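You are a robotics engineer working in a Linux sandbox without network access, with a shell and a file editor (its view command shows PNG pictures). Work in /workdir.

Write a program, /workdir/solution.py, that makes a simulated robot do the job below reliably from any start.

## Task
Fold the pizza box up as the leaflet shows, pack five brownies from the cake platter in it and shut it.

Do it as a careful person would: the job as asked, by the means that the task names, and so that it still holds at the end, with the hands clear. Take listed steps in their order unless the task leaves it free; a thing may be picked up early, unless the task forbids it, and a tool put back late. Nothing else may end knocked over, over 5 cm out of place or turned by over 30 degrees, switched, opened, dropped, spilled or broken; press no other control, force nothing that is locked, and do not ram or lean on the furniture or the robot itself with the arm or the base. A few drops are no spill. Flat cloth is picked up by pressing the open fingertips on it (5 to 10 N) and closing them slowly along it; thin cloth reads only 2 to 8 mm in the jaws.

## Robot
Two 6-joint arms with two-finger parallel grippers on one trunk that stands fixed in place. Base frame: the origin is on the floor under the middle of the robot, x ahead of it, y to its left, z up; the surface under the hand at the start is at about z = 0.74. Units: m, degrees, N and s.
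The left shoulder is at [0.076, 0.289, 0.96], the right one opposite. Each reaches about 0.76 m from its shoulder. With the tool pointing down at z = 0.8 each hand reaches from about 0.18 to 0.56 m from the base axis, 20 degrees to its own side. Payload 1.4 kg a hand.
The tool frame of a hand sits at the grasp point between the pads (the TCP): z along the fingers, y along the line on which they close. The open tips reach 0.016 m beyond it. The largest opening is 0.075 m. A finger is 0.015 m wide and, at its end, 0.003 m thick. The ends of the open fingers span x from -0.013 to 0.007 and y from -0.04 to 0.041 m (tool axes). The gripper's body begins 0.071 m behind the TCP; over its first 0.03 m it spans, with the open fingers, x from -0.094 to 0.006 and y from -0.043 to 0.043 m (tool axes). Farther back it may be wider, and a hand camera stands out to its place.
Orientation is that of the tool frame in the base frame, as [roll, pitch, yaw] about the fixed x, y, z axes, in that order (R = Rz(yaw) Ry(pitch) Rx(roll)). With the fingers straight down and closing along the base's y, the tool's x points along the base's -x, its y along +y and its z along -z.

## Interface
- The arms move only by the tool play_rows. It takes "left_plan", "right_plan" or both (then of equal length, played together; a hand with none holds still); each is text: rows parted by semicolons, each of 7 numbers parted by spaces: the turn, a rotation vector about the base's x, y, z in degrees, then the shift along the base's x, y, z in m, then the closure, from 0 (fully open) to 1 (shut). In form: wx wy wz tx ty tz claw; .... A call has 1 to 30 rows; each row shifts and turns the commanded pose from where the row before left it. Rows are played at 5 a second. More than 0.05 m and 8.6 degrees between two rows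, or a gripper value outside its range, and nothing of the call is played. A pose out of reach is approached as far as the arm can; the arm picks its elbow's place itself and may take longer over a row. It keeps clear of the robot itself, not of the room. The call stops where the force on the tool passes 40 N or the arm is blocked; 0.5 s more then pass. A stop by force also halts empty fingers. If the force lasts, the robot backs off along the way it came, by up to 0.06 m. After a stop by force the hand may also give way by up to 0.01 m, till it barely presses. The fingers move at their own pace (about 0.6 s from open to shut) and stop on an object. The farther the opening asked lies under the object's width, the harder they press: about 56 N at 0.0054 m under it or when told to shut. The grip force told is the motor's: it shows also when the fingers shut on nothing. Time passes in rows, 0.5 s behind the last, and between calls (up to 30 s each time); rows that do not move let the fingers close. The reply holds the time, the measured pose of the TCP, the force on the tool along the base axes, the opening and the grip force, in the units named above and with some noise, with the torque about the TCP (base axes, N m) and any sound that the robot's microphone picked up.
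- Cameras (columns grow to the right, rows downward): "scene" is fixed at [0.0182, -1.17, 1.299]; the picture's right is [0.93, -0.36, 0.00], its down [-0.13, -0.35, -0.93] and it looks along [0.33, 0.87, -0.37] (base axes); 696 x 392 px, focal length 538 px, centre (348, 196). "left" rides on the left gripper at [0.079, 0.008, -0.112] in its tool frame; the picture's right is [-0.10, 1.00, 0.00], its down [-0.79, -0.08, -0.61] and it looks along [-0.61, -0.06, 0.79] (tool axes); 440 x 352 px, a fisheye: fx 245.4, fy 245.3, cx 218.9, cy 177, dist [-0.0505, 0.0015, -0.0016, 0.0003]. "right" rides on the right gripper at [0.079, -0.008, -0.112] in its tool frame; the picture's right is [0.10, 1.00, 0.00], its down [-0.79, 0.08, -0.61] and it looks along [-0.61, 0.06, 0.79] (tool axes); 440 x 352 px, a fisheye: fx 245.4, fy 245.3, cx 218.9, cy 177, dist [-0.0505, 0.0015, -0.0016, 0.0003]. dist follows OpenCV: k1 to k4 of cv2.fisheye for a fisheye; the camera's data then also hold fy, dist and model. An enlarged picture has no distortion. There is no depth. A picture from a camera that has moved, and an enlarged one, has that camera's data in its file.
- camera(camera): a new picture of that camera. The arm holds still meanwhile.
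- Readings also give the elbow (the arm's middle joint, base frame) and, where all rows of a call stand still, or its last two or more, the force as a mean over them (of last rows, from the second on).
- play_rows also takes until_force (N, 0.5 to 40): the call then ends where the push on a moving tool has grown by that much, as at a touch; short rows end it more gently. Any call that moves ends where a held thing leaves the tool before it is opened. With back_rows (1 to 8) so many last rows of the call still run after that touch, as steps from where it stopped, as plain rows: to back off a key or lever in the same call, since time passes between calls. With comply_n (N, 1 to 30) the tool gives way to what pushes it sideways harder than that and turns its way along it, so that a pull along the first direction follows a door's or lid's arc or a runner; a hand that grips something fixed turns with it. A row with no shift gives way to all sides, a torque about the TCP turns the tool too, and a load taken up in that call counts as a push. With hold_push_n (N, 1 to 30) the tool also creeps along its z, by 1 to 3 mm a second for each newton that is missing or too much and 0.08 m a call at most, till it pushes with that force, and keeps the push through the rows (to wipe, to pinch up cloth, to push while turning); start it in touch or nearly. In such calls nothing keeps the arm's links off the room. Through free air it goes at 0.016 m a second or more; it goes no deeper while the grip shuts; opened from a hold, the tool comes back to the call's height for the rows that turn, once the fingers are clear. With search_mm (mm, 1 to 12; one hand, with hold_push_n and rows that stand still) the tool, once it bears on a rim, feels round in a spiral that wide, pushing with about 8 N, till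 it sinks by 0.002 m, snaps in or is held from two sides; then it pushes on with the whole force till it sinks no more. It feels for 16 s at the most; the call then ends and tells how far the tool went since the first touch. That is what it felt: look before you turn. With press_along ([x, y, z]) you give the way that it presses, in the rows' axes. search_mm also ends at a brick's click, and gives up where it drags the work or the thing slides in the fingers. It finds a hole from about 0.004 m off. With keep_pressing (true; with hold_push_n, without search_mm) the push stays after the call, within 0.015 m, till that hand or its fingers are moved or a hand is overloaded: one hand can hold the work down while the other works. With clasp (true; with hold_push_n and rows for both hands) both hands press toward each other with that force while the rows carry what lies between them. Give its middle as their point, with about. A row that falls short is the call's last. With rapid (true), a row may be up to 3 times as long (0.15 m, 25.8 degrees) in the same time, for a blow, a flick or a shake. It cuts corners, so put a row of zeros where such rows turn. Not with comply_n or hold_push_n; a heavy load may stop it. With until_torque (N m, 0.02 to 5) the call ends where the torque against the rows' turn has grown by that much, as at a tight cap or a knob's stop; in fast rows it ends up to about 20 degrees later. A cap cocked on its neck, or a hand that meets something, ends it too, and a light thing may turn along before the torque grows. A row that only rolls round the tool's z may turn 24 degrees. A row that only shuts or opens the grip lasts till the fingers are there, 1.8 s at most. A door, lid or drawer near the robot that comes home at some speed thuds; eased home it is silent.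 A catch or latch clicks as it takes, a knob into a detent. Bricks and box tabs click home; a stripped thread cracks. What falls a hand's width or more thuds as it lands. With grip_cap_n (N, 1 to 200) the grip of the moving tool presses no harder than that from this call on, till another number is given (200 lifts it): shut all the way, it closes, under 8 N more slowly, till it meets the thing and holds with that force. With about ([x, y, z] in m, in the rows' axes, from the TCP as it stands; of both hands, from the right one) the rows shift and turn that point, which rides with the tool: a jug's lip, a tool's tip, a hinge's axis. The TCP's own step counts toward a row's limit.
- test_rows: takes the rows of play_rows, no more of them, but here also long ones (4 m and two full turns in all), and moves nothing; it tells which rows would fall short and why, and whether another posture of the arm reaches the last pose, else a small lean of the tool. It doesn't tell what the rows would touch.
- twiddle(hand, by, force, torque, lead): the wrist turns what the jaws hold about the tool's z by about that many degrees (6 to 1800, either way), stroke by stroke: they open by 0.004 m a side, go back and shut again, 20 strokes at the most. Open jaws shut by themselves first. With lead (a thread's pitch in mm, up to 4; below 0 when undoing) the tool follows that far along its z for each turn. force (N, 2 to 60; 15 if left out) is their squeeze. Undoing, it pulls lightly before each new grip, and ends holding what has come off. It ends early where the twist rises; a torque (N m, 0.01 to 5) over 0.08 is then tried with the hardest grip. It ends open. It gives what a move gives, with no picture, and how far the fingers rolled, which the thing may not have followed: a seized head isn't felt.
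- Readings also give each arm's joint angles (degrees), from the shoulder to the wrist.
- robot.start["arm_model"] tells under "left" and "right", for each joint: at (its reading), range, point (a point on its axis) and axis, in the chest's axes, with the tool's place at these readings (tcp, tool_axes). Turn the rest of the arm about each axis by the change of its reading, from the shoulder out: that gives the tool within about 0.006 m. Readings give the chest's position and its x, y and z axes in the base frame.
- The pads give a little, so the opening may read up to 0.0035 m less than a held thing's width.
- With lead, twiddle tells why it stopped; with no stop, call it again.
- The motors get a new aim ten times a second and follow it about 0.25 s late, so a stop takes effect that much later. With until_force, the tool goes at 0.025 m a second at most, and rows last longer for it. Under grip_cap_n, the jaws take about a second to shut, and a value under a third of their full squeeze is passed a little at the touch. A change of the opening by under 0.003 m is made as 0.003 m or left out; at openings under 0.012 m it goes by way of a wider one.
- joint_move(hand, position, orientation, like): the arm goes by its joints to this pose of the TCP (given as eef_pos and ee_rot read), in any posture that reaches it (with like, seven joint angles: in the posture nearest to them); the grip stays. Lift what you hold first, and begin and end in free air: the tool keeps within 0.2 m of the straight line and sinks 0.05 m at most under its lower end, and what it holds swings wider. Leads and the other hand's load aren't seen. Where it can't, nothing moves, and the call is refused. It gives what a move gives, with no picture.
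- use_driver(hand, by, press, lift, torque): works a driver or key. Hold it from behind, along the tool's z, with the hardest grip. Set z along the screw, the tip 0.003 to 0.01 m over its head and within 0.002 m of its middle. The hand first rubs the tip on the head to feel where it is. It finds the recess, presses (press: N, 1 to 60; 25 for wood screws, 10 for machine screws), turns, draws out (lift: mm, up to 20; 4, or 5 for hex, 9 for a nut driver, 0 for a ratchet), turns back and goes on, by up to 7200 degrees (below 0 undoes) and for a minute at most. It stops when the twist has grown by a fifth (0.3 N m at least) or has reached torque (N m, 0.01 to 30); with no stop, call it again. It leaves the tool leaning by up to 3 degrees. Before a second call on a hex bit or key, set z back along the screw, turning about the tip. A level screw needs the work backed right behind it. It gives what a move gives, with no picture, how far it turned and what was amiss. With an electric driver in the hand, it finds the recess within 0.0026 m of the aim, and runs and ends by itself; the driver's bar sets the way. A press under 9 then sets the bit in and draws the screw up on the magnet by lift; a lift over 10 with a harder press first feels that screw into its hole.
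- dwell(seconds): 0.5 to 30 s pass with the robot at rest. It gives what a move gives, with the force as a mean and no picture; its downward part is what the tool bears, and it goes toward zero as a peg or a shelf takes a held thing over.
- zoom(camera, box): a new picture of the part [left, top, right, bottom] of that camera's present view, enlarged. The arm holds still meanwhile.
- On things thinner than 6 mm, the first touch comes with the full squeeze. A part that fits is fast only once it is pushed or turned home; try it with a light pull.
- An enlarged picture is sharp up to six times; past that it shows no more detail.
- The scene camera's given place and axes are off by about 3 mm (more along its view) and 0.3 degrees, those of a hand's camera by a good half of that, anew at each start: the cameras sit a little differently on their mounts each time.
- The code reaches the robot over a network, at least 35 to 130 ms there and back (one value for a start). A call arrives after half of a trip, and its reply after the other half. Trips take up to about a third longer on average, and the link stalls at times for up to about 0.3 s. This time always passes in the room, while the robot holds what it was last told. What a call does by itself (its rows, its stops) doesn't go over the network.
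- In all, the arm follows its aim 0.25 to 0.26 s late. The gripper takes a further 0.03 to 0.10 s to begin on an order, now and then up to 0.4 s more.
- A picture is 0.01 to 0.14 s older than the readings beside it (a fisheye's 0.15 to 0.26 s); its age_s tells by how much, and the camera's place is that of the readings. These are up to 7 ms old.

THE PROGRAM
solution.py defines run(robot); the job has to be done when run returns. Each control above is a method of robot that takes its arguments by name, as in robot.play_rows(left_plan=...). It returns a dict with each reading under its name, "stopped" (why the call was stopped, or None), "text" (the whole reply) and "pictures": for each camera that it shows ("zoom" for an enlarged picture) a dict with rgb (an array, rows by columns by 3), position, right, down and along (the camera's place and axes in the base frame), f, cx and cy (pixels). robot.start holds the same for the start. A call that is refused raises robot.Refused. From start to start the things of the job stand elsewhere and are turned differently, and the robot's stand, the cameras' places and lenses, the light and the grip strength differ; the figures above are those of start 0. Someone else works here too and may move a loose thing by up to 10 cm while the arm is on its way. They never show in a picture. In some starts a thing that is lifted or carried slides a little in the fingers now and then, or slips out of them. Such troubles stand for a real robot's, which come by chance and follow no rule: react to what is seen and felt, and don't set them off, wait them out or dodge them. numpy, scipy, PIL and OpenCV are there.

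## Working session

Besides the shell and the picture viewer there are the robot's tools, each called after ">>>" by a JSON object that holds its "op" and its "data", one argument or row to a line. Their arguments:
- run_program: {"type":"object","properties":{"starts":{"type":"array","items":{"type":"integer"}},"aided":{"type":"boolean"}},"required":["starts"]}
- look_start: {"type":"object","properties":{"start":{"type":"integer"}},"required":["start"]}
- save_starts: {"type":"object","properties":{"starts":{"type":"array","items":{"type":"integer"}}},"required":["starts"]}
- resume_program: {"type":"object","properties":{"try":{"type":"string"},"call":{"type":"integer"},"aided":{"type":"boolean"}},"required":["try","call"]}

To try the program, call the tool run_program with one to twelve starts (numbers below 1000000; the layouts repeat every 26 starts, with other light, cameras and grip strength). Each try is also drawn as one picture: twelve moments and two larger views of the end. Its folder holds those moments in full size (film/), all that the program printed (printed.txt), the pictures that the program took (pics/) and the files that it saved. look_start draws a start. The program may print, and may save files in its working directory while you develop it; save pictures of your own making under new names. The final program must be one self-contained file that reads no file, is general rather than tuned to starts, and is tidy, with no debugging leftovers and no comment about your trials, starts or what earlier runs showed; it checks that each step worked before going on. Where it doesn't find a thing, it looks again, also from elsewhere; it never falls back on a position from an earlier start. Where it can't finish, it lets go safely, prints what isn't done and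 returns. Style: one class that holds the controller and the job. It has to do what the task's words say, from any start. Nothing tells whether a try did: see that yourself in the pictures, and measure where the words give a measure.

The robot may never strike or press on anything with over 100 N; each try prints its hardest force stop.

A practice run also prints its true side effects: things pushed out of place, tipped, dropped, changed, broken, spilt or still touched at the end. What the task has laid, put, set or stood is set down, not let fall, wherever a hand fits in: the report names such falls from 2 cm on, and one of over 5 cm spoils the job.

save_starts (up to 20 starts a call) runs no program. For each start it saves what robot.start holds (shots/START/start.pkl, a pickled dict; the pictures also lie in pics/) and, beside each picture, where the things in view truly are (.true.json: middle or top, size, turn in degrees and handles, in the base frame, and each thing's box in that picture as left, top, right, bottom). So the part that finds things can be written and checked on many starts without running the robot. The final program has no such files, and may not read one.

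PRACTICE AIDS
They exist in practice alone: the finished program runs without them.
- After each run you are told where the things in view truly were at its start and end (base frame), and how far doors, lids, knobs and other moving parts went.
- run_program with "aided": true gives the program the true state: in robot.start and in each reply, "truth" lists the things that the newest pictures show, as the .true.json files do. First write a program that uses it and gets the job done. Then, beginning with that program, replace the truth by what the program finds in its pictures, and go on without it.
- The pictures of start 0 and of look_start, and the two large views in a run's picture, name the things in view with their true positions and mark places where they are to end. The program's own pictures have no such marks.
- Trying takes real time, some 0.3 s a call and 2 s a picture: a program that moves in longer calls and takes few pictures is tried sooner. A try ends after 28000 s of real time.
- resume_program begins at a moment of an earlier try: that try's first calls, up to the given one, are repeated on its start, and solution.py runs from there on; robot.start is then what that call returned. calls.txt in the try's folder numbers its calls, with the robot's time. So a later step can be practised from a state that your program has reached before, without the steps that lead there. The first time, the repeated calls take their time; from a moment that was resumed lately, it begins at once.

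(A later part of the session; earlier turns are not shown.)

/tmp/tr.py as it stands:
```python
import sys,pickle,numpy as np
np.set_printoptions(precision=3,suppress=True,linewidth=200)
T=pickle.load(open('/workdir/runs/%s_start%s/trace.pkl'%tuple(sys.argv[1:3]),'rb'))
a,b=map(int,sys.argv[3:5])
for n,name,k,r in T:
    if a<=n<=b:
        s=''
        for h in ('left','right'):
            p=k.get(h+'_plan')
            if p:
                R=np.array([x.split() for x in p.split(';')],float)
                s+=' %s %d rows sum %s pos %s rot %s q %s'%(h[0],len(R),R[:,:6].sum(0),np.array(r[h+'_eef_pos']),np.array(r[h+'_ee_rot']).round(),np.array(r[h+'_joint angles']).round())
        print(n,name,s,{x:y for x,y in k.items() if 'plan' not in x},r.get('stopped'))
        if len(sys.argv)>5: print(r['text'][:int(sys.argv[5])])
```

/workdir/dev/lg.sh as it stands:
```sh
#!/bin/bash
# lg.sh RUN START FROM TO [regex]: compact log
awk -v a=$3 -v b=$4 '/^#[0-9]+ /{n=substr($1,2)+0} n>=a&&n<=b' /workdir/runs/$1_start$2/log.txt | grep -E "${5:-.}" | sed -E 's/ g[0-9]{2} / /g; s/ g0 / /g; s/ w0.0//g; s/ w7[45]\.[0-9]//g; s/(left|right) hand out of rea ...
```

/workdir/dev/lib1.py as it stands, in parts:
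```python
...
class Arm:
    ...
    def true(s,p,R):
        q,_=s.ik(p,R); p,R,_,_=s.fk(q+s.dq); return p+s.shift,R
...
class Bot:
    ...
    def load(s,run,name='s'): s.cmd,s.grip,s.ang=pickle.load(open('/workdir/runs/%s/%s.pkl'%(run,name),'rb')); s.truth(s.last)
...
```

```bash
cd /workdir; ls runs/087_start26/pics | tail -24; sed -n 1,120p src/a_head.py
```

```text
361_right.json
361_right.png
363_right.json
363_right.png
365_right.json
365_right.png
379_right.json
379_right.png
382_right.json
382_right.png
386_left.json
386_left.png
388_left.json
388_left.png
403_left.json
403_left.png
405_left.json
405_left.png
408_left.json
408_left.png
410_left.json
410_left.png
412_left.json
412_left.png
"""Fold a pizza box from its flat blank, pack five brownies in it and shut it.

Frames: "base" is the robot's frame. The "box" frame sits on the table under the middle of the box's floor,
with X across the box (away from the robot), Y toward its front wall and Z up. Lengths are in m, forces in N,
angles in degrees except in the arm's joints and in the estimator's state, which are in radians.
"""
import re
from collections import namedtuple
from functools import partial
from itertools import product

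import cv2
import numpy as np
from scipy.ndimage import center_of_mass, map_coordinates
from scipy.spatial.transform import Rotation

HANDS = ('left', 'right')
OTHER = {'left': 'right', 'right': 'left'}
SIDE = {'left': 1, 'right': -1}
EYE = X, Y, Z = np.eye(3)
SKEW = np.cross(EYE, EYE[:, None]).reshape(3, 9)
TABLE = 0.74
CARD = 0.003
OPEN = 0.075
TIP = np.array([-0.001, 0, 0.016])      # between the fingers' ends, in the tool frame
HEEL = np.array([-0.094, 0, -0.071])    # the corner of the gripper's body that is opposite to the camera
FINGER = np.array([[x, y, z] for z, xs, ys in ((0.018, (-0.012, 0.009), (-0.002, 0.005)), (-0.06, (-0.06, 0.009), (-0.002, 0.025)))
                   for x in xs for y in ys])          # the corners of a wedge that holds a finger
NONE = np.zeros(3)


# ---------------------------------------------------------------- rotations

def vec(*values):
    return np.array(values, float)


def spin(rotvec):
    """Rotation matrix of a rotation vector in radians. Like the functions of the arms, it also takes stacks."""
    angle = np.sqrt(np.square(rotvec).sum(-1))[..., None, None] + 1e-12
    skew = (rotvec @ SKEW).reshape(*angle.shape[:-2], 3, 3) / angle
    return EYE + np.sin(angle) * skew + (1 - np.cos(angle)) * (skew @ skew)


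def turn(axis, degrees):
    return spin(np.radians(degrees)[..., None] * axis)


def apply(matrix, vector):
    return (matrix @ vector[..., None])[..., 0]


def undo(matrix):
    return np.swapaxes(matrix, -1, -2)


def cross(a, b):
    a, b = np.asarray(a), np.asarray(b)
    return a[..., [1, 2, 0]] * b[..., [2, 0, 1]] - a[..., [2, 0, 1]] * b[..., [1, 2, 0]]


def rotvec_of(matrix):
    return Rotation.from_matrix(matrix).as_rotvec()


def cos(degrees):
    return np.cos(np.radians(degrees))


def sin(degrees):
    return np.sin(np.radians(degrees))


def attitude(yaw=0, pitch=0, roll=0):
    """Tool pointing down. At yaw 0 it closes along Y, with its camera toward -X; pitch swings the tips to +X."""
    return turn(Z, yaw) @ turn(Y, -pitch) @ turn(X, roll) @ np.diag([-1.0, 1.0, -1.0])


# ---------------------------------------------------------------- the arms

UPPER_ARM, FOREARM, WRIST, ELBOW_BEND = 0.264, 0.25224, 0.074, np.radians(13.76)
WRIST_TO_TCP = vec(0.044, 0, 0.1663)
JOINT_RANGE = np.radians([[-148, 148], [-88, 118], [2, 175], [-88, 88], [-88, 88], [-118, 118]])
STIFFNESS = vec(80, 80, 80, 10, 10, 10)                    # of the motors, N m / rad
BORNE = np.triu(np.ones((6, 6))) * vec(0, 1.5, 1.0, 0.45, 0.4, 0.8)      # the links' masses that each joint bears
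FLEX = 0.07                                                # of the links, as a share of the motors' give
MOST_STRAIN = 0.084                                        # a command farther from the tool counts as a blocked arm
FRICTION_LAG = np.radians([0.23, 0.6, 0.36, 0.28, 0.35, 0.28])
# The robot keeps the commanded hand (these points of it, in the tool frame) away from a ledge of its trunk.
HULL = np.array([[x, side * y, z] for side in (-1, 1) for x, y, z in (
    (0.004, 0.04, 0.012), (0.004, 0.05, -0.03), (-0.035, 0.054, -0.029), (-0.093, 0.06, -0.063), (0.004, 0.061, -0.058),
    (-0.092, 0.023, -0.095), (0.004, 0.035, -0.104), (0.042, 0.003, -0.135), (0.097, 0.002, -0.124), (-0.052, 0.036, -0.203))])
LEDGE = vec(0, 0, 0.8295), vec(0.144, 1, 0.0255)           # its middle and half size
COLUMN = vec(0, 0, -0.03), vec(0.05, 0.06, 0.09)           # the same for the foot of each arm, from its root
POLE = vec(-0.055, 0)                                      # an upright between the arms
LEDGE_GAP = 0.024


def outside(points, middle, half):
    """How far points are from a box."""
    x, y, z = (np.abs(points[..., k] - middle[..., k]) - half[..., k] for k in range(3))
    return np.sqrt(sum(np.maximum(part, 0) ** 2 for part in (x, y, z))) + np.minimum(np.maximum(np.maximum(x, y), z), 0)


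def finger_faces(width):
    """The wedge that holds both fingers, in the tool frame: outward normals and their distances."""
    normals = np.array([[0, 0, 1], [1, 0, 0], [-1, 0, 0.6], [0, 1, 0.2], [0, -1, 0.2], [0, 0, -1]])
    lengths = np.linalg.norm(normals, axis=1)
    return normals / lengths[:, None], vec(0.016, 0.007, 0.0196, width / 2 + 0.0062, width / 2 + 0.0062, 0.071) / lengths


def forward(root, q):
    """TCP position and orientation, Jacobian, the joints' torque from the arm's weight, and spots on the forearm."""
    q = np.moveaxis(q, -1, 0)[..., None]
    swing = spin(q[0] * Z)
    outward, across, up = swing[..., 0], swing[..., 1], swing[..., 2]
    shoulder = root + 0.02 * outward
    elbow = shoulder + UPPER_ARM * (np.sin(q[1]) * outward + np.cos(q[1]) * Z)
    slope = q[1] + q[2] - ELBOW_BEND
    wrist = elbow + FOREARM * (np.sin(slope) * outward + np.cos(slope) * Z)
```

```bash
cd /workdir; grep -h -A6 EDGES runs/087_start26/log.txt | cut -c1-200; grep -n "PLATTER\b" src/*.py | head -20; for s in 27 29 32 33 36 37 40 49; do grep -h -A4 EDGES runs/087_start$s/log.txt | tr -d '\n' | sed -E 's/ +/ /g' | cut -c1-220; echo; done; cat src/d_job.py
```

```text
EDGES table 0.230 platter 0.580 loose [[ 618.9  111.2    0.     8.5]
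 [ 616.1 -206.4    6.     8.5]
 [ 616.4 -129.3    0.     8.4]
 [ 616.6  -47.9    0.     8.4]
 [ 615.1   29.2    0.     8.3]]
PLAN arrange:913 s5 - r near side -0.07 [90.  0.  0.] cpu0.0
#18 t26 arrange:918  |r -118,-71,87 w75.0 g0 F-1,-0,-0 
src/a_head.py:363:PLATTER = 0.007                     # how high the brownies lie on it
src/h_pack.py:142:        for brownie in self.find_brownies(hand, picture, PLATTER, vec(0.48, 0), vec(0.3, 0.42)):
src/h_pack.py:168:            held = self.pick(vec(x, y, TABLE + (PLATTER if x > self.platter_edge else 0.002)), yaw)
EDGES table 0.169 platter 0.519 loose [[ 560.2 83.2 0. 8.2] [ 558.5 162. 9. 7.5] [ 554.7 -156.9 0. 8.7] [ 554.2 -1.5 0. 9. ] [ 554.5 -77.4 6. 8.2]]

EDGES table 0.225 platter 0.575 loose [[ 613.6 15.4 0. 8.6] [ 611.1 113. -21. 6.3] [ 609.8 -207.7 0. 8.7] [ 609. -51.3 0. 8.8] [ 610.9 -128.9 0. 8.5]]

EDGES table 0.120 platter 0.470 loose [[ 504.9 67.9 6. 7.2] [ 510.2 -245.8 0. 8.6] [ 506.4 -90.5 0. 9. ] [ 508.1 -166.8 0. 8.4] [ 504.7 -20.7 -15. 6.1]]

EDGES table 0.281 platter 0.631 loose [[666.5 65.4 0. 8.8] [671. -89. 0. 8.5] [670.9 -11.8 0. 8.4] [663. 143.3 0. 8.7] [664. 219.3 6. 8.2]]

EDGES table 0.273 platter 0.623 loose [[ 649.3 147.7 0. 7.3] [ 662.6 -148.8 6. 8.7] [ 664. -71. 0. 8.3] [ 656.8 85.7 0. 8. ] [ 659.4 9. 0. 7.8]]

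EDGES table 0.223 platter 0.573 loose [[ 610.1 -188.1 0. 8.5] [ 609.2 -31. 0. 8.9] [ 608.2 -264.1 0. 7.7] [ 609.1 -104.9 0. 7.6] [ 613.7 39.1 -12. 6.4]]

EDGES table 0.176 platter 0.526 loose [[ 175.2 -67. 6. 6. ] [ 568.4 74.2 -12. 6.5] [ 562.7 -250.2 0. 8.7] [ 561.9 -94. 0. 8.8] [ 561.4 -19.6 0. 8. ]

EDGES table 0.281 platter 0.631 loose [[668.9 -94. 6. 8.8] [669.7 -16.6 6. 8.5] [665.8 59.8 0. 8.8] [663.3 137.3 0. 8.6]]PLAN arrange:913 s3 - l near side 0.07 [90. 0. 0.] cpu0.0


    # ------------------------------------------------------------ laying the box ready for a step

    def survey(self):
        """Find the blank and the platter, and calibrate both arms on the blank from several sides."""
        first = self.search('right', self.snap('right'))
        self.reset(BOX, first, vec(0.03, 0.03, 0.1))
        for hand in HANDS:
            self.park(OTHER[hand])
            middle = SIDE[hand] * (self.state[BOX][1] - 0.09)
            for x, y, *pose in ((0.28, 0.05, 0.22, 0, -6), (0.33, 0.17, 0.16, -80, 0), (0.36, 0.05, 0.1, 35, 5)):
                self.overhead(hand, x, np.clip(middle + y, 0.03, 0.35), *pose)
                if hand not in self.sighted:
                    self.balance(hand, self.snap(hand))
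                picture = self.look(hand)
                self.learn_fingertips(hand, picture)
                self.note_brownies(hand, picture)
        if len(self.loose) < 3:
            self.seek_brownies()
        if not self.loose:
            raise GiveUp('no brownies are to be seen')
        self.platter_edge = np.median([brownie[0] for brownie in self.loose]) - 0.036
        self.table_edge = self.platter_edge - WORK_DEPTH

    def rim(self):
        """Points on the edges of all panels, in the box frame."""
        turns, shifts = fold_blank(self.state[FOLDS])
        return apply(turns[RIM_PANEL], RIM_POINT) + shifts[RIM_PANEL]

    def obstacles(self):
        return self.rim()[self.rim()[:, 2] > 0.008][::2]

    def room(self, places):
        """How many mm the box would have to spare at these places, toward the platter and the table's edge."""
        rim, (x, _, yaw) = self.rim()[::2], places.T
        far = (np.outer(np.cos(yaw), rim[:, 0]) - np.outer(np.sin(yaw), rim[:, 1]) - 0.008 * (rim[:, 2] > 0.012)).max(1)
        return 1000 * np.minimum(self.platter_edge - far - x + 0.004, x + np.minimum(0.1 * np.sin(yaw), 0) - self.table_edge - 0.035)

    def over_table(self, way):
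        """How many mm the fingers keep off the platter and, where they are down on the table, off its edge."""
        x, _, z = np.moveaxis(way.tcp + TIP[2] * way.tool[..., 2] - TABLE * Z, -1, 0)
        half = (np.asarray(way.width) / 2 + 0.005) * np.abs(way.tool[..., 0, 1])
        return 1000 * np.minimum(self.platter_edge - x - half + 0.5 * np.maximum(z - 0.03, 0), x - half - self.table_edge + (z > 0.008))

    def reach(self, hand, ways, places):
        """The least margin of a hand's waypoints, were the box at each of the places."""
        there = self.carried(stack(ways), places[:, None])
        return np.minimum(self.margin(hand, there), self.over_table(there)).min(1)

    def bench(self):
        """The place of the box (x, y, yaw) where both arms reach all of it."""
        return vec(min(0.376, self.platter_edge - 0.134), 0, 0)

    def places(self, turning=True):
        """Where the box is and where else it might stand, with the effort of getting it there."""
        here = self.state[BOX]
        places = np.array([here, *product(self.bench()[0] + np.arange(-0.096, 0.15, 0.012), np.arange(-0.1, 0.21, 0.05),
                                          np.radians(range(-21, 22, 7)) if turning else here[2:])])
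        places = places[(self.room(places) > 0) | np.all(places == here, 1)]
        effort = np.abs(places - here) @ [15, 10, 2] + np.any(places != here, 1) + 0.2 * np.maximum(12 - self.room(places), 0)
        return places, effort + np.abs(places - self.bench()) @ [70, 45, 25]

    def plan(self, choices, places=None, effort=0):
        """The best of the choices, where the box is or else at one of the places: its score, itself and the place."""
        places, best = self.state[None, BOX].copy() if places is None else places, (-np.inf,)
        for choice in sorted(choices, key=lambda choice: choice.cost):
            if 12 - choice.cost - np.min(effort) > best[0]:
                phases = choice.phases()
                margin = self.reach(choice.hand, phases[0][:1] + [way for phase in phases for way in phase[::-5]], places)
                if choice.braced:
                    margin = np.minimum(margin, self.reach(OTHER[choice.hand], [self.brace_way(OTHER[choice.hand])], places))
                scores = np.minimum(np.minimum(margin, 12), 3 * margin) - choice.cost - effort
                best = max(best, (scores.max(), choice, places[scores.argmax()]), key=lambda entry: entry[0])
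        return best

    def arrange(self, choices):
        """Pick one of the choices, move the box to where that is in reach, and bring the hands to their posts."""
        if not choices[0].braced:
            self.let_go()
        for attempt in range(5):
            score, choice, place = self.plan(choices)
            if score < -4 - 3 * attempt or self.room(place[None])[0] < -6 - 15 * attempt:
                self.let_go()
                self.make_way(choices)
                continue
            self.glide(choice.hand, choice.phases()[0][0])
            self.look(choice.hand)
            if np.linalg.norm((self.state[BOX] - place) * [1, 1, 0.2]) > 0.025:
                self.let_go()
            elif not choice.braced or self.bracing or self.brace(OTHER[choice.hand]):
                return choice
        raise GiveUp('the box cannot be brought to where it can be worked on')

    def make_way(self, choices):
        """Move the box to where one of the choices is in reach: by a side that is up, or else with a finger on it."""
        handles = [side for side in SIDES if self.angle(side) > 40]
        target = self.plan(choices, *self.places(bool(handles)))[2]
        movers = ([choice for side in handles for choice in self.side_choices(self.grip_phases, side)] if handles else
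                  [Choice(0.1 * pitch + 20 * np.hypot(*spot), hand, partial(self.drag_phases, vec(*spot, CARD), turn(X, -SIDE[hand] * pitch) @ attitude(pitch=pitch)))
                   for hand, spot, pitch in product(HANDS, product((0, -0.05, 0.05), (0, -0.06, 0.06)), (0, 12, 24))])
        mover = self.plan([choice._replace(cost=choice.cost + self.strain(choice.hand, choice.phases()[1][-1], target[None])[0])
                           for choice in movers])[1]
        self.glide(mover.hand, mover.phases()[0][0])
        self.look(mover.hand)
        if not handles:
            self.drag(mover, target)
        elif self.grip_side(mover):
            self.take_along(mover.hand, choices)
            self.release(mover.hand)
        self.look(mover.hand)

    def strain(self, hand, way, places):
        """A cost for the places that a hand can barely follow the box to."""
        return 2 * np.maximum(6 - self.reach(hand, [way], places), 0)

    def take_along(self, hand, choices):
        """Slide the box that a hand grips to the best place for one of the choices, and tell which that is."""
        places, effort = self.places()
        _, choice, place = self.plan(choices, places, effort + self.strain(hand, self.aim[hand], places))
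        if np.any(place != self.state[BOX]):
            path = np.linspace(self.state[BOX], place, 4)[1:]
            self.move({hand: [self.carried(self.aim[hand], stop) for stop in path]}, step=0.02, still=1)
            self.state[BOX] = place
            self.disturb(0.004, 2)
        return choice

    def release(self, hand):
        """Open the jaws a little and lift them off the standing panel that they grip."""
        way = self.aim[hand]._replace(width=0.03, wrench=np.zeros(6))
        self.settle({hand: [way, way._replace(tcp=way.tcp - 0.04 * way.tool[:, 2]), lifted(way, 0.085)]}, 0.03)
        self.disturb(0.002, 1)

    def drag_phases(self, spot, tool):
        """Waypoints to come over a spot of the box's floor, and to press on it with the shut fingers."""
        at = partial(self.way, tool=tool, width=0)
        return [[at(spot + up * Z) for up in (0.1, 0.02)],
                [at(spot + up * Z) for up in (0.012, 0.006, 0)] + [at(spot, force=-press * Z) for press in (3, 6, 10)]]

    def drag(self, choice, place):
        """Slide the flat blank to a place with a finger on it."""
        hand, (above, down) = choice.hand, choice.phases()
        self.settle({hand: above}, 0.01)
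        self.move({hand: down})
        start, shift = self.true_pose(hand, loaded=True)[0], np.r_[(place - self.state[BOX])[:2], 0]
        pull = 5.5 * shift / (np.linalg.norm(shift) + 0.002) - 10 * Z
        pulling = down[-1]._replace(wrench=np.r_[pull, cross(down[-1].tool @ TIP, pull)])
        self.move({hand: [pulling, pulling._replace(tcp=pulling.tcp + 1.08 * shift)]}, step=0.014, still=2)
        end = pulling._replace(tcp=self.true_pose(hand, loaded=True)[0], wrench=0.5 * down[-1].wrench)
        self.settle({hand: [end, lifted(end, 0.006), lifted(end, 0.11)._replace(width=OPEN)]}, 0.03)
        self.state[BOX][:2] += (end.tcp - start)[:2]
        self.disturb(0.008, 4)

    def brace_way(self, hand):
        return self.way(vec(-0.015, 0.078 * SIDE[hand], CARD), attitude(roll=-18 * SIDE[hand]), 0, force=-20 * Z)

    def brace(self, hand):
        """Hold the box's floor down with a hand's shut fingers. Tells whether they got there."""
        way = self.brace_way(hand)
        if self.settle({hand: self.over_the_box(hand, lifted(way, 0.02))}, 0.008, step=0.06, by_joints=True):
            self.move({hand: [lifted(way, height) for height in (0.012, 0.006, 0)]
                       + [way._replace(wrench=share * way.wrench) for share in (0.15, 0.35, 0.65, 1)]})
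            self.bracing.add(hand)
            self.disturb(0.002, 0.5)
            if self.reading[hand + '_contact_force'][2] < 10:
                self.let_go()
            self.observe(OTHER[hand], self.snap(OTHER[hand]))
        return hand in self.bracing

    def let_go(self):
        """Lift the hand that holds the box down, if one does."""
        for hand in self.bracing:
            way = self.aim[hand]._replace(tcp=self.true_pose(hand, loaded=True)[0])
            self.settle({hand: [self.aim[hand]._replace(wrench=0.4 * way.wrench), lifted(way, 0.006), lifted(way, 0.1)]}, 0.03)
            self.disturb(0.002, 0.5)
        self.bracing.clear()
```

```bash
cd /workdir; W=130 dev/lg.sh 087 49 295 420 | grep -v SEE | head -70
```

```text
#295 press_wal FW=90 |l -1,98,84 F-1,0,-0 
MARK stage6 #295 nBE=97 nFE=90 nW=93 IW=93 WT=86 FW=90 BW=24 nS=90 FL=96 fFE=90 fS=90 fW=92 fBE=98
#296 overhead |l 108,-23,219 F-1,2,-0 
#298 overhead |l -22,-29,231 F-1,0,-0 
#300 park L=-8 |l -52,323,233 F0,2,1 
#301 overhead |r 114,-221,226 F-1,-2,-1 
#303 overhead |r -23,-221,226 F-1,-1,-0 
#305 pick |r 284,-220,129 w70.6 F1,1,-0 
#307 pick |r 305,-220,54 w70.6 F-2,-1,-1 
#309 pick |r 306,-216,48 w70.6 F-3,-1,-0 
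#310 pick |r 309,-218,51 w70.6 F1,1,-0 
#311 pick |r 308,-216,15 w70.6 F0,1,0 
#312 pick |r 309,-217,13 w42.1 g2 F1,0,1 
#313 pick |r 301,-220,24 w42.1 g3 F-0,-0,-0 
#314 carry |r 155,-46,42 w42.1 g2 F-2,-3,-0 
#315 carry |r 154,-45,74 w42.1 g2 F0,-0,-1 
#316 carry |r 41,-45,72 w42.1 g2 F2,2,-1 
#317 place |r 42,-43,19 w42.1 g2 F-0,-0,3 
#318 place |r 43,-54,8 w42.1 g2 F1,1,2 
#319 place |r 40,-59,6 w62.1 F-1,-1,0 
#320 place |r 42,-59,84 w62.1 F1,1,-1 
#321 look_in |r 3,-65,181 F2,1,0 
#323 pick |r 271,-144,123 w70.8 F-2,-2,1 
#325 pick |r 304,-145,55 w70.8 F-3,-1,0 
#327 pick |r 303,-142,52 w70.8 F-2,-2,-0 
#328 pick |r 304,-144,14 w70.8 F-1,-1,0 
#330 pick |r 308,-141,17 w41.4 g3 F1,1,0 
#330 pick |r 308,-141,17 w41.4 g3 F1,1,0 
#331 pick |r 299,-145,27 w41.4 g3 F1,1,-2 
#332 carry |r 152,-48,38 w41.4 g3 F-4,-3,1 
#333 carry |r 151,-47,66 w41.4 g2 F1,1,-1 
#334 carry B362,166,172.0 tilt172 |r -40,-45,72 w41.4 g3 F1,2,1 heard: thud, thud
#335 place B357,200,172.0 tilt161 |r -40,-45,15 w41.4 g3 F0,0,0 heard: thud
#336 place |r -40,-54,6 w41.4 g3 F0,2,2 
#337 place |r -41,-58,4 w62.3 F1,1,1 
#338 place |r -42,-61,83 w62.3 F-1,-1,-1 
#339 look_in |r 1,-66,180 F-0,-0,0 
#341 overhead |r -77,-220,203 F1,1,1 
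#343 overhead |r -56,-370,214 F1,1,0 
#345 overhead B357,199,172.0 tilt161 |r -56,-122,183 F-1,-2,-2 
#347 overhead |r 43,-318,184 F1,2,-1 
GIVEUP the box is not to be seen
MARK stop #348 nBE=97 nFE=90 nW=93 IW=93 WT=86 FW=90 BW=24 L=-8 nS=90 FL=96 fFE=90 fS=90 fW=92 fBE=98
#349 retire |l -52,323,232 F-0,1,-0 |r 43,-320,184 F1,0,0 
#350 park |r -58,-571,226 F1,-0,-0 
MARK end #350 nBE=97 nFE=90 nW=93 IW=93 WT=86 FW=90 BW=24 L=-8 nS=90 FL=96 fFE=90 fS=90 fW=92 fBE=98
```

```bash
cd /workdir; W=120 dev/lg.sh 087 32 324 441 | grep -v SEE 
```

```text
#324 press_wal |l -5,102,84 F0,0,-1 
MARK stage6 #324 IW=88 WT=91 FW=89 fFE=90 BW=24 nFE=90 nBE=92 fBE=98 FL=101 nW=93 fW=93 fS=91 nS=90
#325 overhead |l 5,-18,222 F1,-0,0 
#327 overhead |l 27,-21,229 F-1,1,-2 
#329 park |l -1,327,229 F2,-0,0 
#330 overhead |r 7,-219,228 F1,1,1 
#332 overhead |r 26,-222,223 F-1,0,0 
#334 pick |r 199,-366,121 w69.9 F1,0,0 
#336 pick |r 199,-362,52 w69.9 F-0,1,0 
#338 pick |r 195,-364,49 w69.9 F-1,-1,0 
#339 pick |r 200,-362,13 w69.9 F0,-0,1 
#341 pick |r 197,-364,9 w42.2 g1 F0,0,0 
#341 pick |r 197,-364,9 w42.2 g1 F0,0,0 
#342 pick |r 197,-364,82 w70.1 F1,-0,-1 
#343 pick |r 196,-364,118 w70.1 F1,-0,1 
#345 pick |r 197,-365,53 w70.1 F1,-0,0 
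#347 pick |r 195,-365,50 w70.1 F0,0,0 
#348 pick |r 198,-365,13 w70.1 F1,0,0 
#349 pick |r 196,-365,9 w42.6 F0,0,-0 
#350 pick |r 192,-365,83 w69.5 F-3,-1,-1 
#351 pick |r 196,-365,121 w69.5 F1,-1,-0 
#353 pick |r 199,-365,55 w69.5 F1,0,-0 
#355 pick |r 195,-364,48 w69.5 F0,1,1 
#356 pick |r 195,-366,48 w69.5 F-1,-0,-1 
#357 pick |r 198,-364,11 w69.5 F0,-0,1 
#358 pick |r 196,-363,9 w40.1 g1 F-1,1,1 
#359 pick |r 194,-364,31 w40.1 g2 F-0,-0,-2 
#360 carry |r 194,-364,31 w40.1 g2 F-0,-0,-2 
#361 carry |r 194,-364,69 w40.1 g2 F0,-0,-1 
#362 carry B311,122,-6.0 |r 38,-47,72 w40.1 g1 F-1,-3,-1 
#363 look_in |r 1,-65,182 w72.6 F0,2,1 heard: thud
#365 pick |r 231,-266,196 w71.6 F2,-0,-0 OOR 4 0.012
#366 pick |r 231,-280,113 w70.7 F1,1,0 
#368 pick |r 225,-276,54 w70.7 F0,1,0 
#369 pick |r 220,-280,42 w70.7 F-1,-0,0 
#370 pick |r 224,-279,47 w70.7 F1,0,-0 
#372 pick |r 224,-276,49 w70.7 F-0,-0,-0 
#373 pick |r 227,-277,13 w70.7 F0,-0,0 
#375 pick |r 223,-278,11 w41.0 g4 F-1,-1,-0 
#375 pick |r 223,-278,11 w41.0 g4 F-1,-1,-0 
#376 pick |r 219,-279,30 w41.0 g4 F0,-0,-3 
#377 carry |r 222,-278,32 w41.0 g5 F-0,0,-2 
#378 carry |r 221,-279,70 w41.0 g4 F-1,0,-2 
#379 carry B305,125,-9.0 |r -41,-47,74 w41.0 g5 F-1,-2,0 
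#380 place |r -39,-45,11 w41.0 g4 F0,-0,1 
#381 place |r -39,-53,7 w41.0 g4 F-0,1,2 
#382 place |r -40,-55,6 w61.9 F-1,1,0 
#383 place |r -41,-61,82 w61.9 F0,0,-1 
#384 look_in |r 0,-34,202 F-0,-1,1 
#386 pick |r 230,-196,117 w71.1 F2,2,0 
#388 pick |r 232,-192,51 w71.1 F-0,0,1 
#390 pick |r 231,-191,46 w71.1 F0,-1,1 
#391 pick |r 232,-191,8 w71.1 F0,-1,0 
#392 pick |r 230,-193,5 w42.4 g2 F-2,-2,-0 
#393 pick |r 229,-193,25 w42.4 g3 F1,1,-1 
#394 carry |r 229,-193,26 w42.4 g3 F-0,1,-2 
#395 carry |r 229,-193,70 w42.4 g3 F-1,-0,-1 
#396 carry |r 38,10,74 w42.4 g3 F-1,-2,-0 
#397 place |r 41,12,12 w42.4 g3 F0,0,-0 
#398 place B305,124,-9.0 |r 39,-8,5 w42.4 g4 F0,2,3 
#399 place |r 39,-9,5 w62.5 F-0,-0,1 
#400 place |r 37,-12,81 w62.5 F-0,-2,-0 
#401 look_in |r 1,-30,188 w73.3 F2,3,1 
#403 park |r 91,-573,222 w73.3 F-0,-1,1 
#404 pick |l 213,-113,104 w69.0 F4,-4,-1 
#405 pick |l 221,-114,129 w69.0 F0,1,-0 
#407 pick |l 232,-113,63 w69.0 F0,0,-0 
#408 pick |l 226,-109,48 w69.0 F-1,0,2 
#410 pick |l 227,-110,47 w69.0 F-2,1,-1 
#411 pick |l 229,-111,8 w69.0 F1,-2,1 
#413 pick |l 228,-111,8 w41.4 F0,1,-1 
#413 pick |l 228,-111,8 w41.4 F0,1,-1 
#414 pick |l 224,-108,23 w40.3 g5 F1,-1,-2 
#415 carry |l 155,12,36 w40.3 g5 F3,-1,-1 
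#416 carry |l 154,13,72 w40.3 g5 F2,-1,-1 
#417 carry |l -39,15,75 w40.3 g5 F2,1,0 
#418 place |l -44,12,12 w40.3 g5 F-0,-0,2 
#419 place |l -42,-5,10 w40.3 g5 F-1,2,5 
#420 place |l -44,-5,8 w61.9 F-1,1,5 
#421 place |l -42,-7,85 w62.1 F1,-0,-1 
#422 look_in |l -3,-1,192 w73.0 F-2,2,-1 
#424 pick |l 214,-36,115 w69.0 F3,-1,0 
#426 pick |l 218,-32,52 w69.0 F-0,-0,0 
#428 pick |l 214,-30,42 w69.0 F-2,0,0 
#429 pick |l 219,-33,43 w69.0 F-2,1,1 
#430 pick |l 223,-33,10 w69.0 F-1,0,2 
#431 pick |l 221,-33,6 w41.2 g4 F-1,0,1 
#432 pick |l 216,-31,27 w41.2 g4 F-0,1,-0 
#433 carry |l 157,53,38 w41.2 g4 F1,-2,-1 
#434 carry |l 153,55,72 w41.2 g4 F-1,-1,-2 
#435 carry |l 41,54,75 w41.2 g3 F1,1,0 
#436 place |l 40,54,10 w41.2 g4 F0,-0,0 
#437 place |l 39,42,8 w41.2 g5 F-1,1,2 
#438 place |l 40,42,7 w62.3 F0,0,-0 
#439 place |l 39,42,84 w62.3 F0,-0,-2 
#440 look_in |l 1,-4,193 w73.3 F0,-0,-0 
MARK stage7 #441 IW=88 WT=91 FW=89 fFE=90 BW=24 nFE=90 nBE=92 fBE=98 FL=101 nW=93 fW=93 fS=91 nS=90
```

```bash
cd /workdir; for r in runs/08[0-6]_start*; do if grep -q " pick:" $r/log.txt; then echo $r $(grep -o "grip_cap_n=[0-9.]*" $r/solution.py | sort | uniq | tr '\n' ' ') $(grep -o "SNUG = [0-9.]*" $r/solution.py); fi; done
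```

```text
runs/086_start13 grip_cap_n= grip_cap_n=12 grip_cap_n=14 grip_cap_n=20 grip_cap_n=200 grip_cap_n=30 grip_cap_n=35 grip_cap_n=5 SNUG = 0.04
runs/086_start21 grip_cap_n= grip_cap_n=12 grip_cap_n=14 grip_cap_n=20 grip_cap_n=200 grip_cap_n=30 grip_cap_n=35 grip_cap_n=5 SNUG = 0.04
runs/086_start4 grip_cap_n= grip_cap_n=12 grip_cap_n=14 grip_cap_n=20 grip_cap_n=200 grip_cap_n=30 grip_cap_n=35 grip_cap_n=5 SNUG = 0.04
runs/086_start6 grip_cap_n= grip_cap_n=12 grip_cap_n=14 grip_cap_n=20 grip_cap_n=200 grip_cap_n=30 grip_cap_n=35 grip_cap_n=5 SNUG = 0.04
```

```bash
cd /workdir; for s in 27 29 36 37 40; do echo "== $s"; grep -E " (pick|carry|place):" runs/087_start$s/log.txt | grep -oE "^#[0-9]+|(pick|carry|place):|w(3[0-9]|4[0-9])\.[0-9] g[0-9]+|heard.*" | tr '\n' ' ' | sed -E 's/#[0-9]+ (pick|carry|place): #/#/g; s/#[0-9]+ (pick|carry|place): #/#/g; s/#[0-9]+ (pick|carry|place): #/#/g;s/#[0-9]+ (pick|carry|place): #/#/g; s/ (p|c)[a-z]+: / \1 /g; s/ g/\//g; s/ w/ /g' | cut -c1-1300; echo; done
```

```text
== 27
#360 p 41.8/3 #360 p 41.8/3 #361 p 41.8/2 #362 c 41.8/2 #363 c 41.8/3 #364 c 41.8/4 #365 p 41.8/3 #366 p 41.8/3 #378 p 43.6/5 #379 p 43.6/4 #380 c 43.6/3 #381 c 43.6/3 #382 c 43.6/3 #383 p 43.6/3 #385 p 42.1/4 #385 p 42.1/4 #403 p 41.8/3 #403 p 41.8/3 #404 p 41.8/2 #405 c 41.8/2 #406 c 41.8/3 #407 c 41.8/3 #408 p 42.1/4 #409 p 41.8/4 #422 p 42.1/3 #423 p 41.8/2 #424 c 41.8/2 #425 c 42.1/3 #426 c 41.8/2 #427 c 41.8/2 #429 p 41.8/3 #429 p 41.8/3 #430 p 42.1/2 #443 p 41.0/3 #444 p 41.0/3 #445 c 41.0/4 #446 c 41.0/3 #447 c 41.0/3 #448 c 41.0/3 #449 c 41.0/4 #450 p 41.0/4 #451 p 41.0/3 #474 p 42.5/4 #475 p 42.5/4 #476 c 42.5/4 #478 c 42.1/3 #478 c 42.1/3 #479 p 42.1/3 #480 p 42.1/3 #482 p 

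== 29
#272 p 42.2/3 #273 p 42.2/2 #274 c 42.1/3 #275 c 42.1/3 #276 c 42.1/2 #277 p 42.1/2 #278 p 42.1/2 #291 p 41.3/4 #292 p 41.3/3 #293 c 41.3/3 #294 c 41.3/3 #295 c 41.3/3 #296 p 41.3/3 #297 p 41.3/4 #311 p 41.0/3 #311 p 41.0/3 #312 p 41.0/3 #313 c 41.0/4 #314 c 41.0/4 #315 c 41.0/3 #316 c 41.0/2 #317 p 41.0/4 #318 p 41.2/4 #331 p 41.8/3 #331 p 41.8/3 #332 p 41.8/3 #333 c 41.8/3 #334 c 41.8/3 #335 c 41.8/3 #336 p 41.8/3 #337 p 41.8/3 #349 p 40.2/4 #349 p 40.2/4 #350 p 40.2/4 #351 c 40.2/4 #352 c 40.2/4 #353 c 40.2/5 #354 p 40.2/4 #355 p 40.2/5 #357 p 

== 36
#354 p 42.3/3 #355 p 42.3/3 #356 c 42.3/4 #357 c 42.3/4 #358 c 42.3/3 #359 p 42.3/3 #360 p 42.3/2 #373 p 40.9/5 #373 p 40.9/5 #374 p 40.9/5 #375 c 40.9/4 #376 c 40.9/5 #377 c 40.9/5 #378 p 40.9/4 #379 p 40.9/5 #395 p 42.3/4 #396 p 42.3/3 #397 c 42.3/3 #398 c 42.3/3 #399 c 42.3/3 #400 p 42.3/3 #401 p 42.3/3 #413 p 40.3/6 #413 p 40.3/6 #414 p 40.3/6 #415 c 40.3/5 #416 c 40.3/6 #417 c 40.3/6 #418 p 40.3/6 #419 p 40.3/5 #431 p 41.6/4 #431 p 41.6/4 #432 p 41.6/4 #433 c 41.6/5 #434 c 41.6/4 #435 c 41.6/4 #436 p 41.6/4 #437 p 41.6/3 #439 p 

== 37
#266 p 42.4/3 #267 p 42.4/3 #268 c 42.4/3 #269 c 42.4/3 #270 c 42.4/3 #271 c 42.4/3 #272 p 42.4/3 #273 p 42.5/4 #288 p 42.3/3 #288 p 42.3/3 #288 p 42.3/3 #289 p 42.3/3 #290 c 42.3/4 #291 c 42.3/4 #292 c 42.3/3 #293 p 42.3/3 #294 p 42.3/3 #306 p 41.0/5 #306 p 41.0/5 #307 p 41.0/5 #308 c 41.0/5 #309 c 41.0/5 #310 c 41.0/5 #311 p 41.0/5 #312 p 41.1/4 #323 p 42.2/4 #324 p 42.2/3 #325 c 42.2/3 #326 c 42.2/3 #327 c 42.2/3 #328 p 42.2/4 #329 p 42.2/4 #343 p 41.8/1 #343 p 41.8/1 #352 p 40.5/2 #353 p 40.5/2 #354 c 40.5/2 #355 c 40.5/1 #356 c 40.5/2 #357 c 40.5/1 

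== 40
#321 p 41.0/5 #321 p 41.0/5 #322 p 41.0/4 #323 c 41.0/4 #324 c 41.0/4 #325 c 41.0/5 #326 p 41.0/4 #327 p 41.0/4 #339 p 41.8/3 #339 p 41.8/3 #340 p 41.8/3 #341 c 41.8/3 #342 c 41.8/2 #343 c 41.8/3 #344 p 41.8/4 #346 p 41.8/4 #346 p 41.8/4 #359 p 42.2/1 #359 p 42.2/1 #367 p 40.3/3 #368 p 42.2/12 #369 c 42.2/0 #379 p 41.8/2 #379 p 41.8/2 #380 p 41.4/1 #381 p 41.8/2 #392 p 40.3/2 #393 p 40.3/1 #394 p 40.3/2 #405 p 41.8/1 #420 p 41.0/4 #421 p 41.0/4 #422 c 41.0/4 #423 c 41.0/4 #424 c 41.0/4 #425 p 41.0/4 #426 p 41.0/4 #447 p 40.7/2 #448 p 40.7/2 #449 c 40.7/1 #458 p 42.2/2 #459 p 41.8/1 #460 p 42.2/3 #470 p 40.7/2 #471 p 40.7/3 #472 c 40.7/2 #473 c 40.7/2 #474 c 40.7/1 #556 p 
```

```bash
cd /workdir; cat > /tmp/gr.py <<'E'
import sys,pickle,numpy as np
for st in sys.argv[2:]:
    T=pickle.load(open('/workdir/runs/%s_start%s/trace.pkl'%(sys.argv[1],st),'rb')); o=[]
    for i,(n,name,k,r) in enumerate(T):
        if k.get('grip_cap_n')==4.5 and n>230:
            h='left' if 'left_plan' in k else 'right'
            R=np.array([x.split() for x in k[h+'_plan'].split(';')],float)
            o.append('#%d%s %.1f/%.1f%s dt%.1f'%(n,h[0],1e3*r[h+'_grip_width'],r[h+'_gripper_force'],'S' if r['stopped'] else '',r['time_s']-T[i-1][3]['time_s']))
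    print(st,' | '.join(o))
E
python3 /tmp/gr.py 087 27 29 32 36 37 40; python3 /tmp/tr.py 087 32 339 341 900 | cut -c1-420; python3 - <<'E'
import json,glob
for s in (0,6,11,14):
    f=glob.glob('/workdir/shots/%d/**/*scene*.true.json'%s,recursive=True)
    if f:
        d=json.load(open(f[0])); d=d if isinstance(d,list) else d.get('things',d)
        print(s,[ (t['size'],t.get('yaw')) for t in d if t['name']=='brownie'])
E
```

```text
27 #359r 41.8/2.7S dt3.1 | #360r 41.8/2.9 dt1.8 | #378r 43.6/4.6 dt2.9 | #402l 42.8/0.9S dt3.6 | #403l 41.8/3.1 dt1.8 | #422l 42.1/2.9 dt3.0 | #443l 41.0/3.1 dt3.7 | #474l 42.5/4.3 dt3.0
29 #272r 42.2/2.7 dt3.4 | #291r 41.3/3.7 dt3.0 | #310r 41.0/3.5S dt3.0 | #311r 41.0/3.1 dt1.8 | #330l 41.8/2.9S dt3.2 | #331l 41.8/3.4 dt1.8 | #348l 40.1/3.7S dt3.0 | #349l 40.2/4.1 dt1.7
32 #340r 39.7/6.0S dt3.0 | #341r 42.2/1.0 dt1.8 | #349r 42.6/0.0 dt3.5 | #358r 40.1/1.3 dt3.0 | #374r 41.0/3.9S dt2.9 | #375r 41.0/4.3 dt1.8 | #392r 42.4/2.5 dt3.2 | #412l 39.7/6.3S dt2.8 | #413l 41.4/10.2 dt2.3 | #431l 41.2/4.1 dt3.5
36 #354r 42.3/3.4 dt3.4 | #372r 40.9/5.3S dt2.8 | #373r 40.9/5.1 dt1.8 | #395l 42.3/3.6 dt3.4 | #412l 40.3/5.4S dt3.0 | #413l 40.3/6.0 dt1.8 | #430l 41.6/4.0S dt2.9 | #431l 41.6/4.5 dt1.9
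37 #266r 42.4/3.0 dt2.8 | #286r 43.1/4.5S dt2.9 | #287r 42.3/3.6S dt1.3 | #288r 42.3/2.8 dt1.8 | #305r 41.0/4.2S dt3.0 | #306r 41.0/5.1 dt1.8 | #323r 42.2/3.8 dt2.9 | #342l 41.0/2.8S dt2.8 | #343l 41.8/1.1 dt1.7 | #352l 40.5/1.8 dt3.0
40 #320r 41.0/4.5S dt3.1 | #321r 41.0/4.7 dt1.8 | #338r 42.2/3.1S dt3.3 | #339r 41.8/3.1 dt1.8 | #358r 41.4/7.4S dt3.2 | #359r 42.2/0.7 dt2.3 | #367r 40.3/3.0 dt3.0 | #378r 39.9/7.1S dt3.1 | #379r 41.8/1.6 dt1.8 | #392l 40.3/1.5 dt3.3 | #405r 41.8/0.7 dt3.1 | #420l 41.0/3.9 dt3.2 | #447r 40.7/1.6 dt3.4 | #458r 42.2/2.2 dt3.1 | #470l 40.7/1.7 dt3.2
339 play_rows  r 5 rows sum [-0.418 -1.066  0.932  0.004  0.002 -0.038] pos [ 0.511 -0.247  0.772] rot [ 180.   10. -178.] q [ 7. 52.  0. 78. 41. 91.  4.] {} None
time_s: 713.2
left_eef_pos: [0.3157, 0.4561, 0.9887]
left_ee_rot: [178.3, 4.0, 179.9]
left_contact_force: [1.9, 1.4, -0.2]
left_ft_torque: [0.0, 0.0, 0.03]
left_grip_width: 0.0749
left_gripper_force: 0.0
left_joint angles: [-27.7, 10.4, 0.0, 90.7, 74.5, 89.7, -27.7]
left_elbow: [0.1199, 0.3309, 1.2201]
right_eef_pos: [0.5112, -0.2467, 0.7719]
right_ee_rot: [179.9, 10.2, -177.9]
right_contact_force: [0.4, -0.5, 0.7]
right_ft_torque: [0.0, 0.04, 0.01]
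right_grip_width: 0.0699
right_gripper_force: 0.0
right_joint angles: [6.6, 51.6, 0.0, 77.5, 40.7, 90.7, 4.4]
right_elbow: [0.285, -0.2739, 1.1239]
right joints allow a turn about the tool's z of: [110.0, -120.0]
chest position: [0.0002, 0.0, 0.9601]
chest axes: [[1.0, 0.0, 0.0], [0.0, 1.0, 0.0], [0.0, 0.0, 1.0]]
stops so far: 4, the hardest at 50 N
340 play_rows  r 6 rows sum [0. 0. 0. 0. 0. 0.] pos [ 0.51  -0.247  0.769] rot [ 180.   10. -178.] q [ 7. 52.  0. 78. 40. 91.  4.] {'grip_cap_n': 4.5} stopped in row 6 (right hand): the held thing left the tool; the commanded pose is now the measured one
time_s: 716.2
left_eef_pos: [0.3154, 0.4564, 0.9888]
left_ee_rot: [178.3, 4.0, 179.9]
left_contact_force: [0.7, 0.1, 0.2]
left_mean force: [1.08, 0.37, 0.36]
left_ft_torque: [0.01, -0.01, 0.02]
left_grip_width: 0.0749
left_gripper_force: 0.0
left_joint angles: [-27.7, 10.3, 0.0, 90.8, 74.5, 89.7, -27.7]
left_elbow: [0.1199, 0.3309, 1.2201]
right_eef_pos: [0.51, -0.247, 0.7689]
right_ee_rot: [179.9, 10.0, -177.6]
right_contact_force: [-0.5, -0.6, 2.5]
right_mean force: [0.08, 0.0, 0.67]
right_ft_torque: [-0.04, -0.04, -0.02]
right_grip_width: 0.0397
right_gripper_force: 6.0
right_joint angles: [6.6, 51.9, 0.0, 77.7, 40.5, 90.6, 4.1]
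right_elbow: [0.286, -0.274, 1.1229]
right joints allow a turn about the tool's z of: [110.0, -120.0]
chest position: [0.0002, 0.0, 0.9601]
chest axes: [[1.0, 0.0, 0.0], [0.0, 1.0, 0.0], [0.0, 0.0, 1.0]]
stops so far: 4, the hardest at 50 N
stopped in row 6 (r
341 play_rows  r 6 rows sum [ 0.026  0.182 -0.882 -0.002 -0.003  0.004] pos [ 0.508 -0.249  0.768] rot [ 180.   10. -178.] q [ 6. 52.  0. 78. 40. 91.  4.] {'grip_cap_n': 4.5} None
time_s: 718.0
left_eef_pos: [0.3153, 0.4562, 0.9885]
left_ee_rot: [178.2, 3.9, 179.9]
left_contact_force: [-0.2, 1.1, 0.1]
left_mean force: [-0.36, 0.07, 0.12]
left_ft_torque: [0.0, 0.02, -0.01]
left_grip_width: 0.0749
left_gripper_force: 0.1
left_joint angles: [-27.7, 10.4, 0.0, 90.8, 74.5, 89.7, -27.7]
left_elbow: [0.1199, 0.3309, 1.2201]
right_eef_pos: [0.5084, -0.2489, 0.7685]
right_ee_rot: [179.9, 9.8, -178.1]
right_contact_force: [0.2, 0.4, 0.3]
right_mean force: [0.7, 0.13, -0.15]
right_ft_torque: [0.05, -0.05, 0.02]
right_grip_width: 0.0422
right_gripper_force: 1.0
right_joint angles: [6.3, 51.7, 0.0, 78.1, 40.4, 90.7, 4.4]
right_elbow: [0.286, -0.2751, 1.124]
right joints allow a turn about the tool's z of: [110.0, -120.0]
chest position: [0.0002, 0.0, 0.9601]
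chest axes: [[1.0, 0.0, 0.0], [0.0, 1.0, 0.0], [0.0, 0.0, 1.0]]
stops so far: 4, the hardest at 50 N
0 [([0.048, 0.048, 0.02], -87.0), ([0.048, 0.048, 0.02], -88.0), ([0.048, 0.048, 0.02], -92.0), ([0.048, 0.048, 0.02], -87.0), ([0.048, 0.048, 0.02], -91.0)]
6 [([0.048, 0.048, 0.02], -91.0), ([0.048, 0.048, 0.02], -92.0), ([0.048, 0.048, 0.02], -87.0), ([0.048, 0.048, 0.02], -87.0), ([0.048, 0.048, 0.02], -88.0)]
11 [([0.048, 0.048, 0.02], -87.0), ([0.048, 0.048, 0.02], -87.0), ([0.048, 0.048, 0.02], -92.0), ([0.048, 0.048, 0.02], -91.0), ([0.048, 0.048, 0.02], -88.0)]
14 [([0.048, 0.048, 0.02], -90.0), ([0.048, 0.048, 0.02], -86.0), ([0.048, 0.048, 0.02], -86.0), ([0.048, 0.048, 0.02], -87.0), ([0.048, 0.048, 0.02], -91.0)]
```

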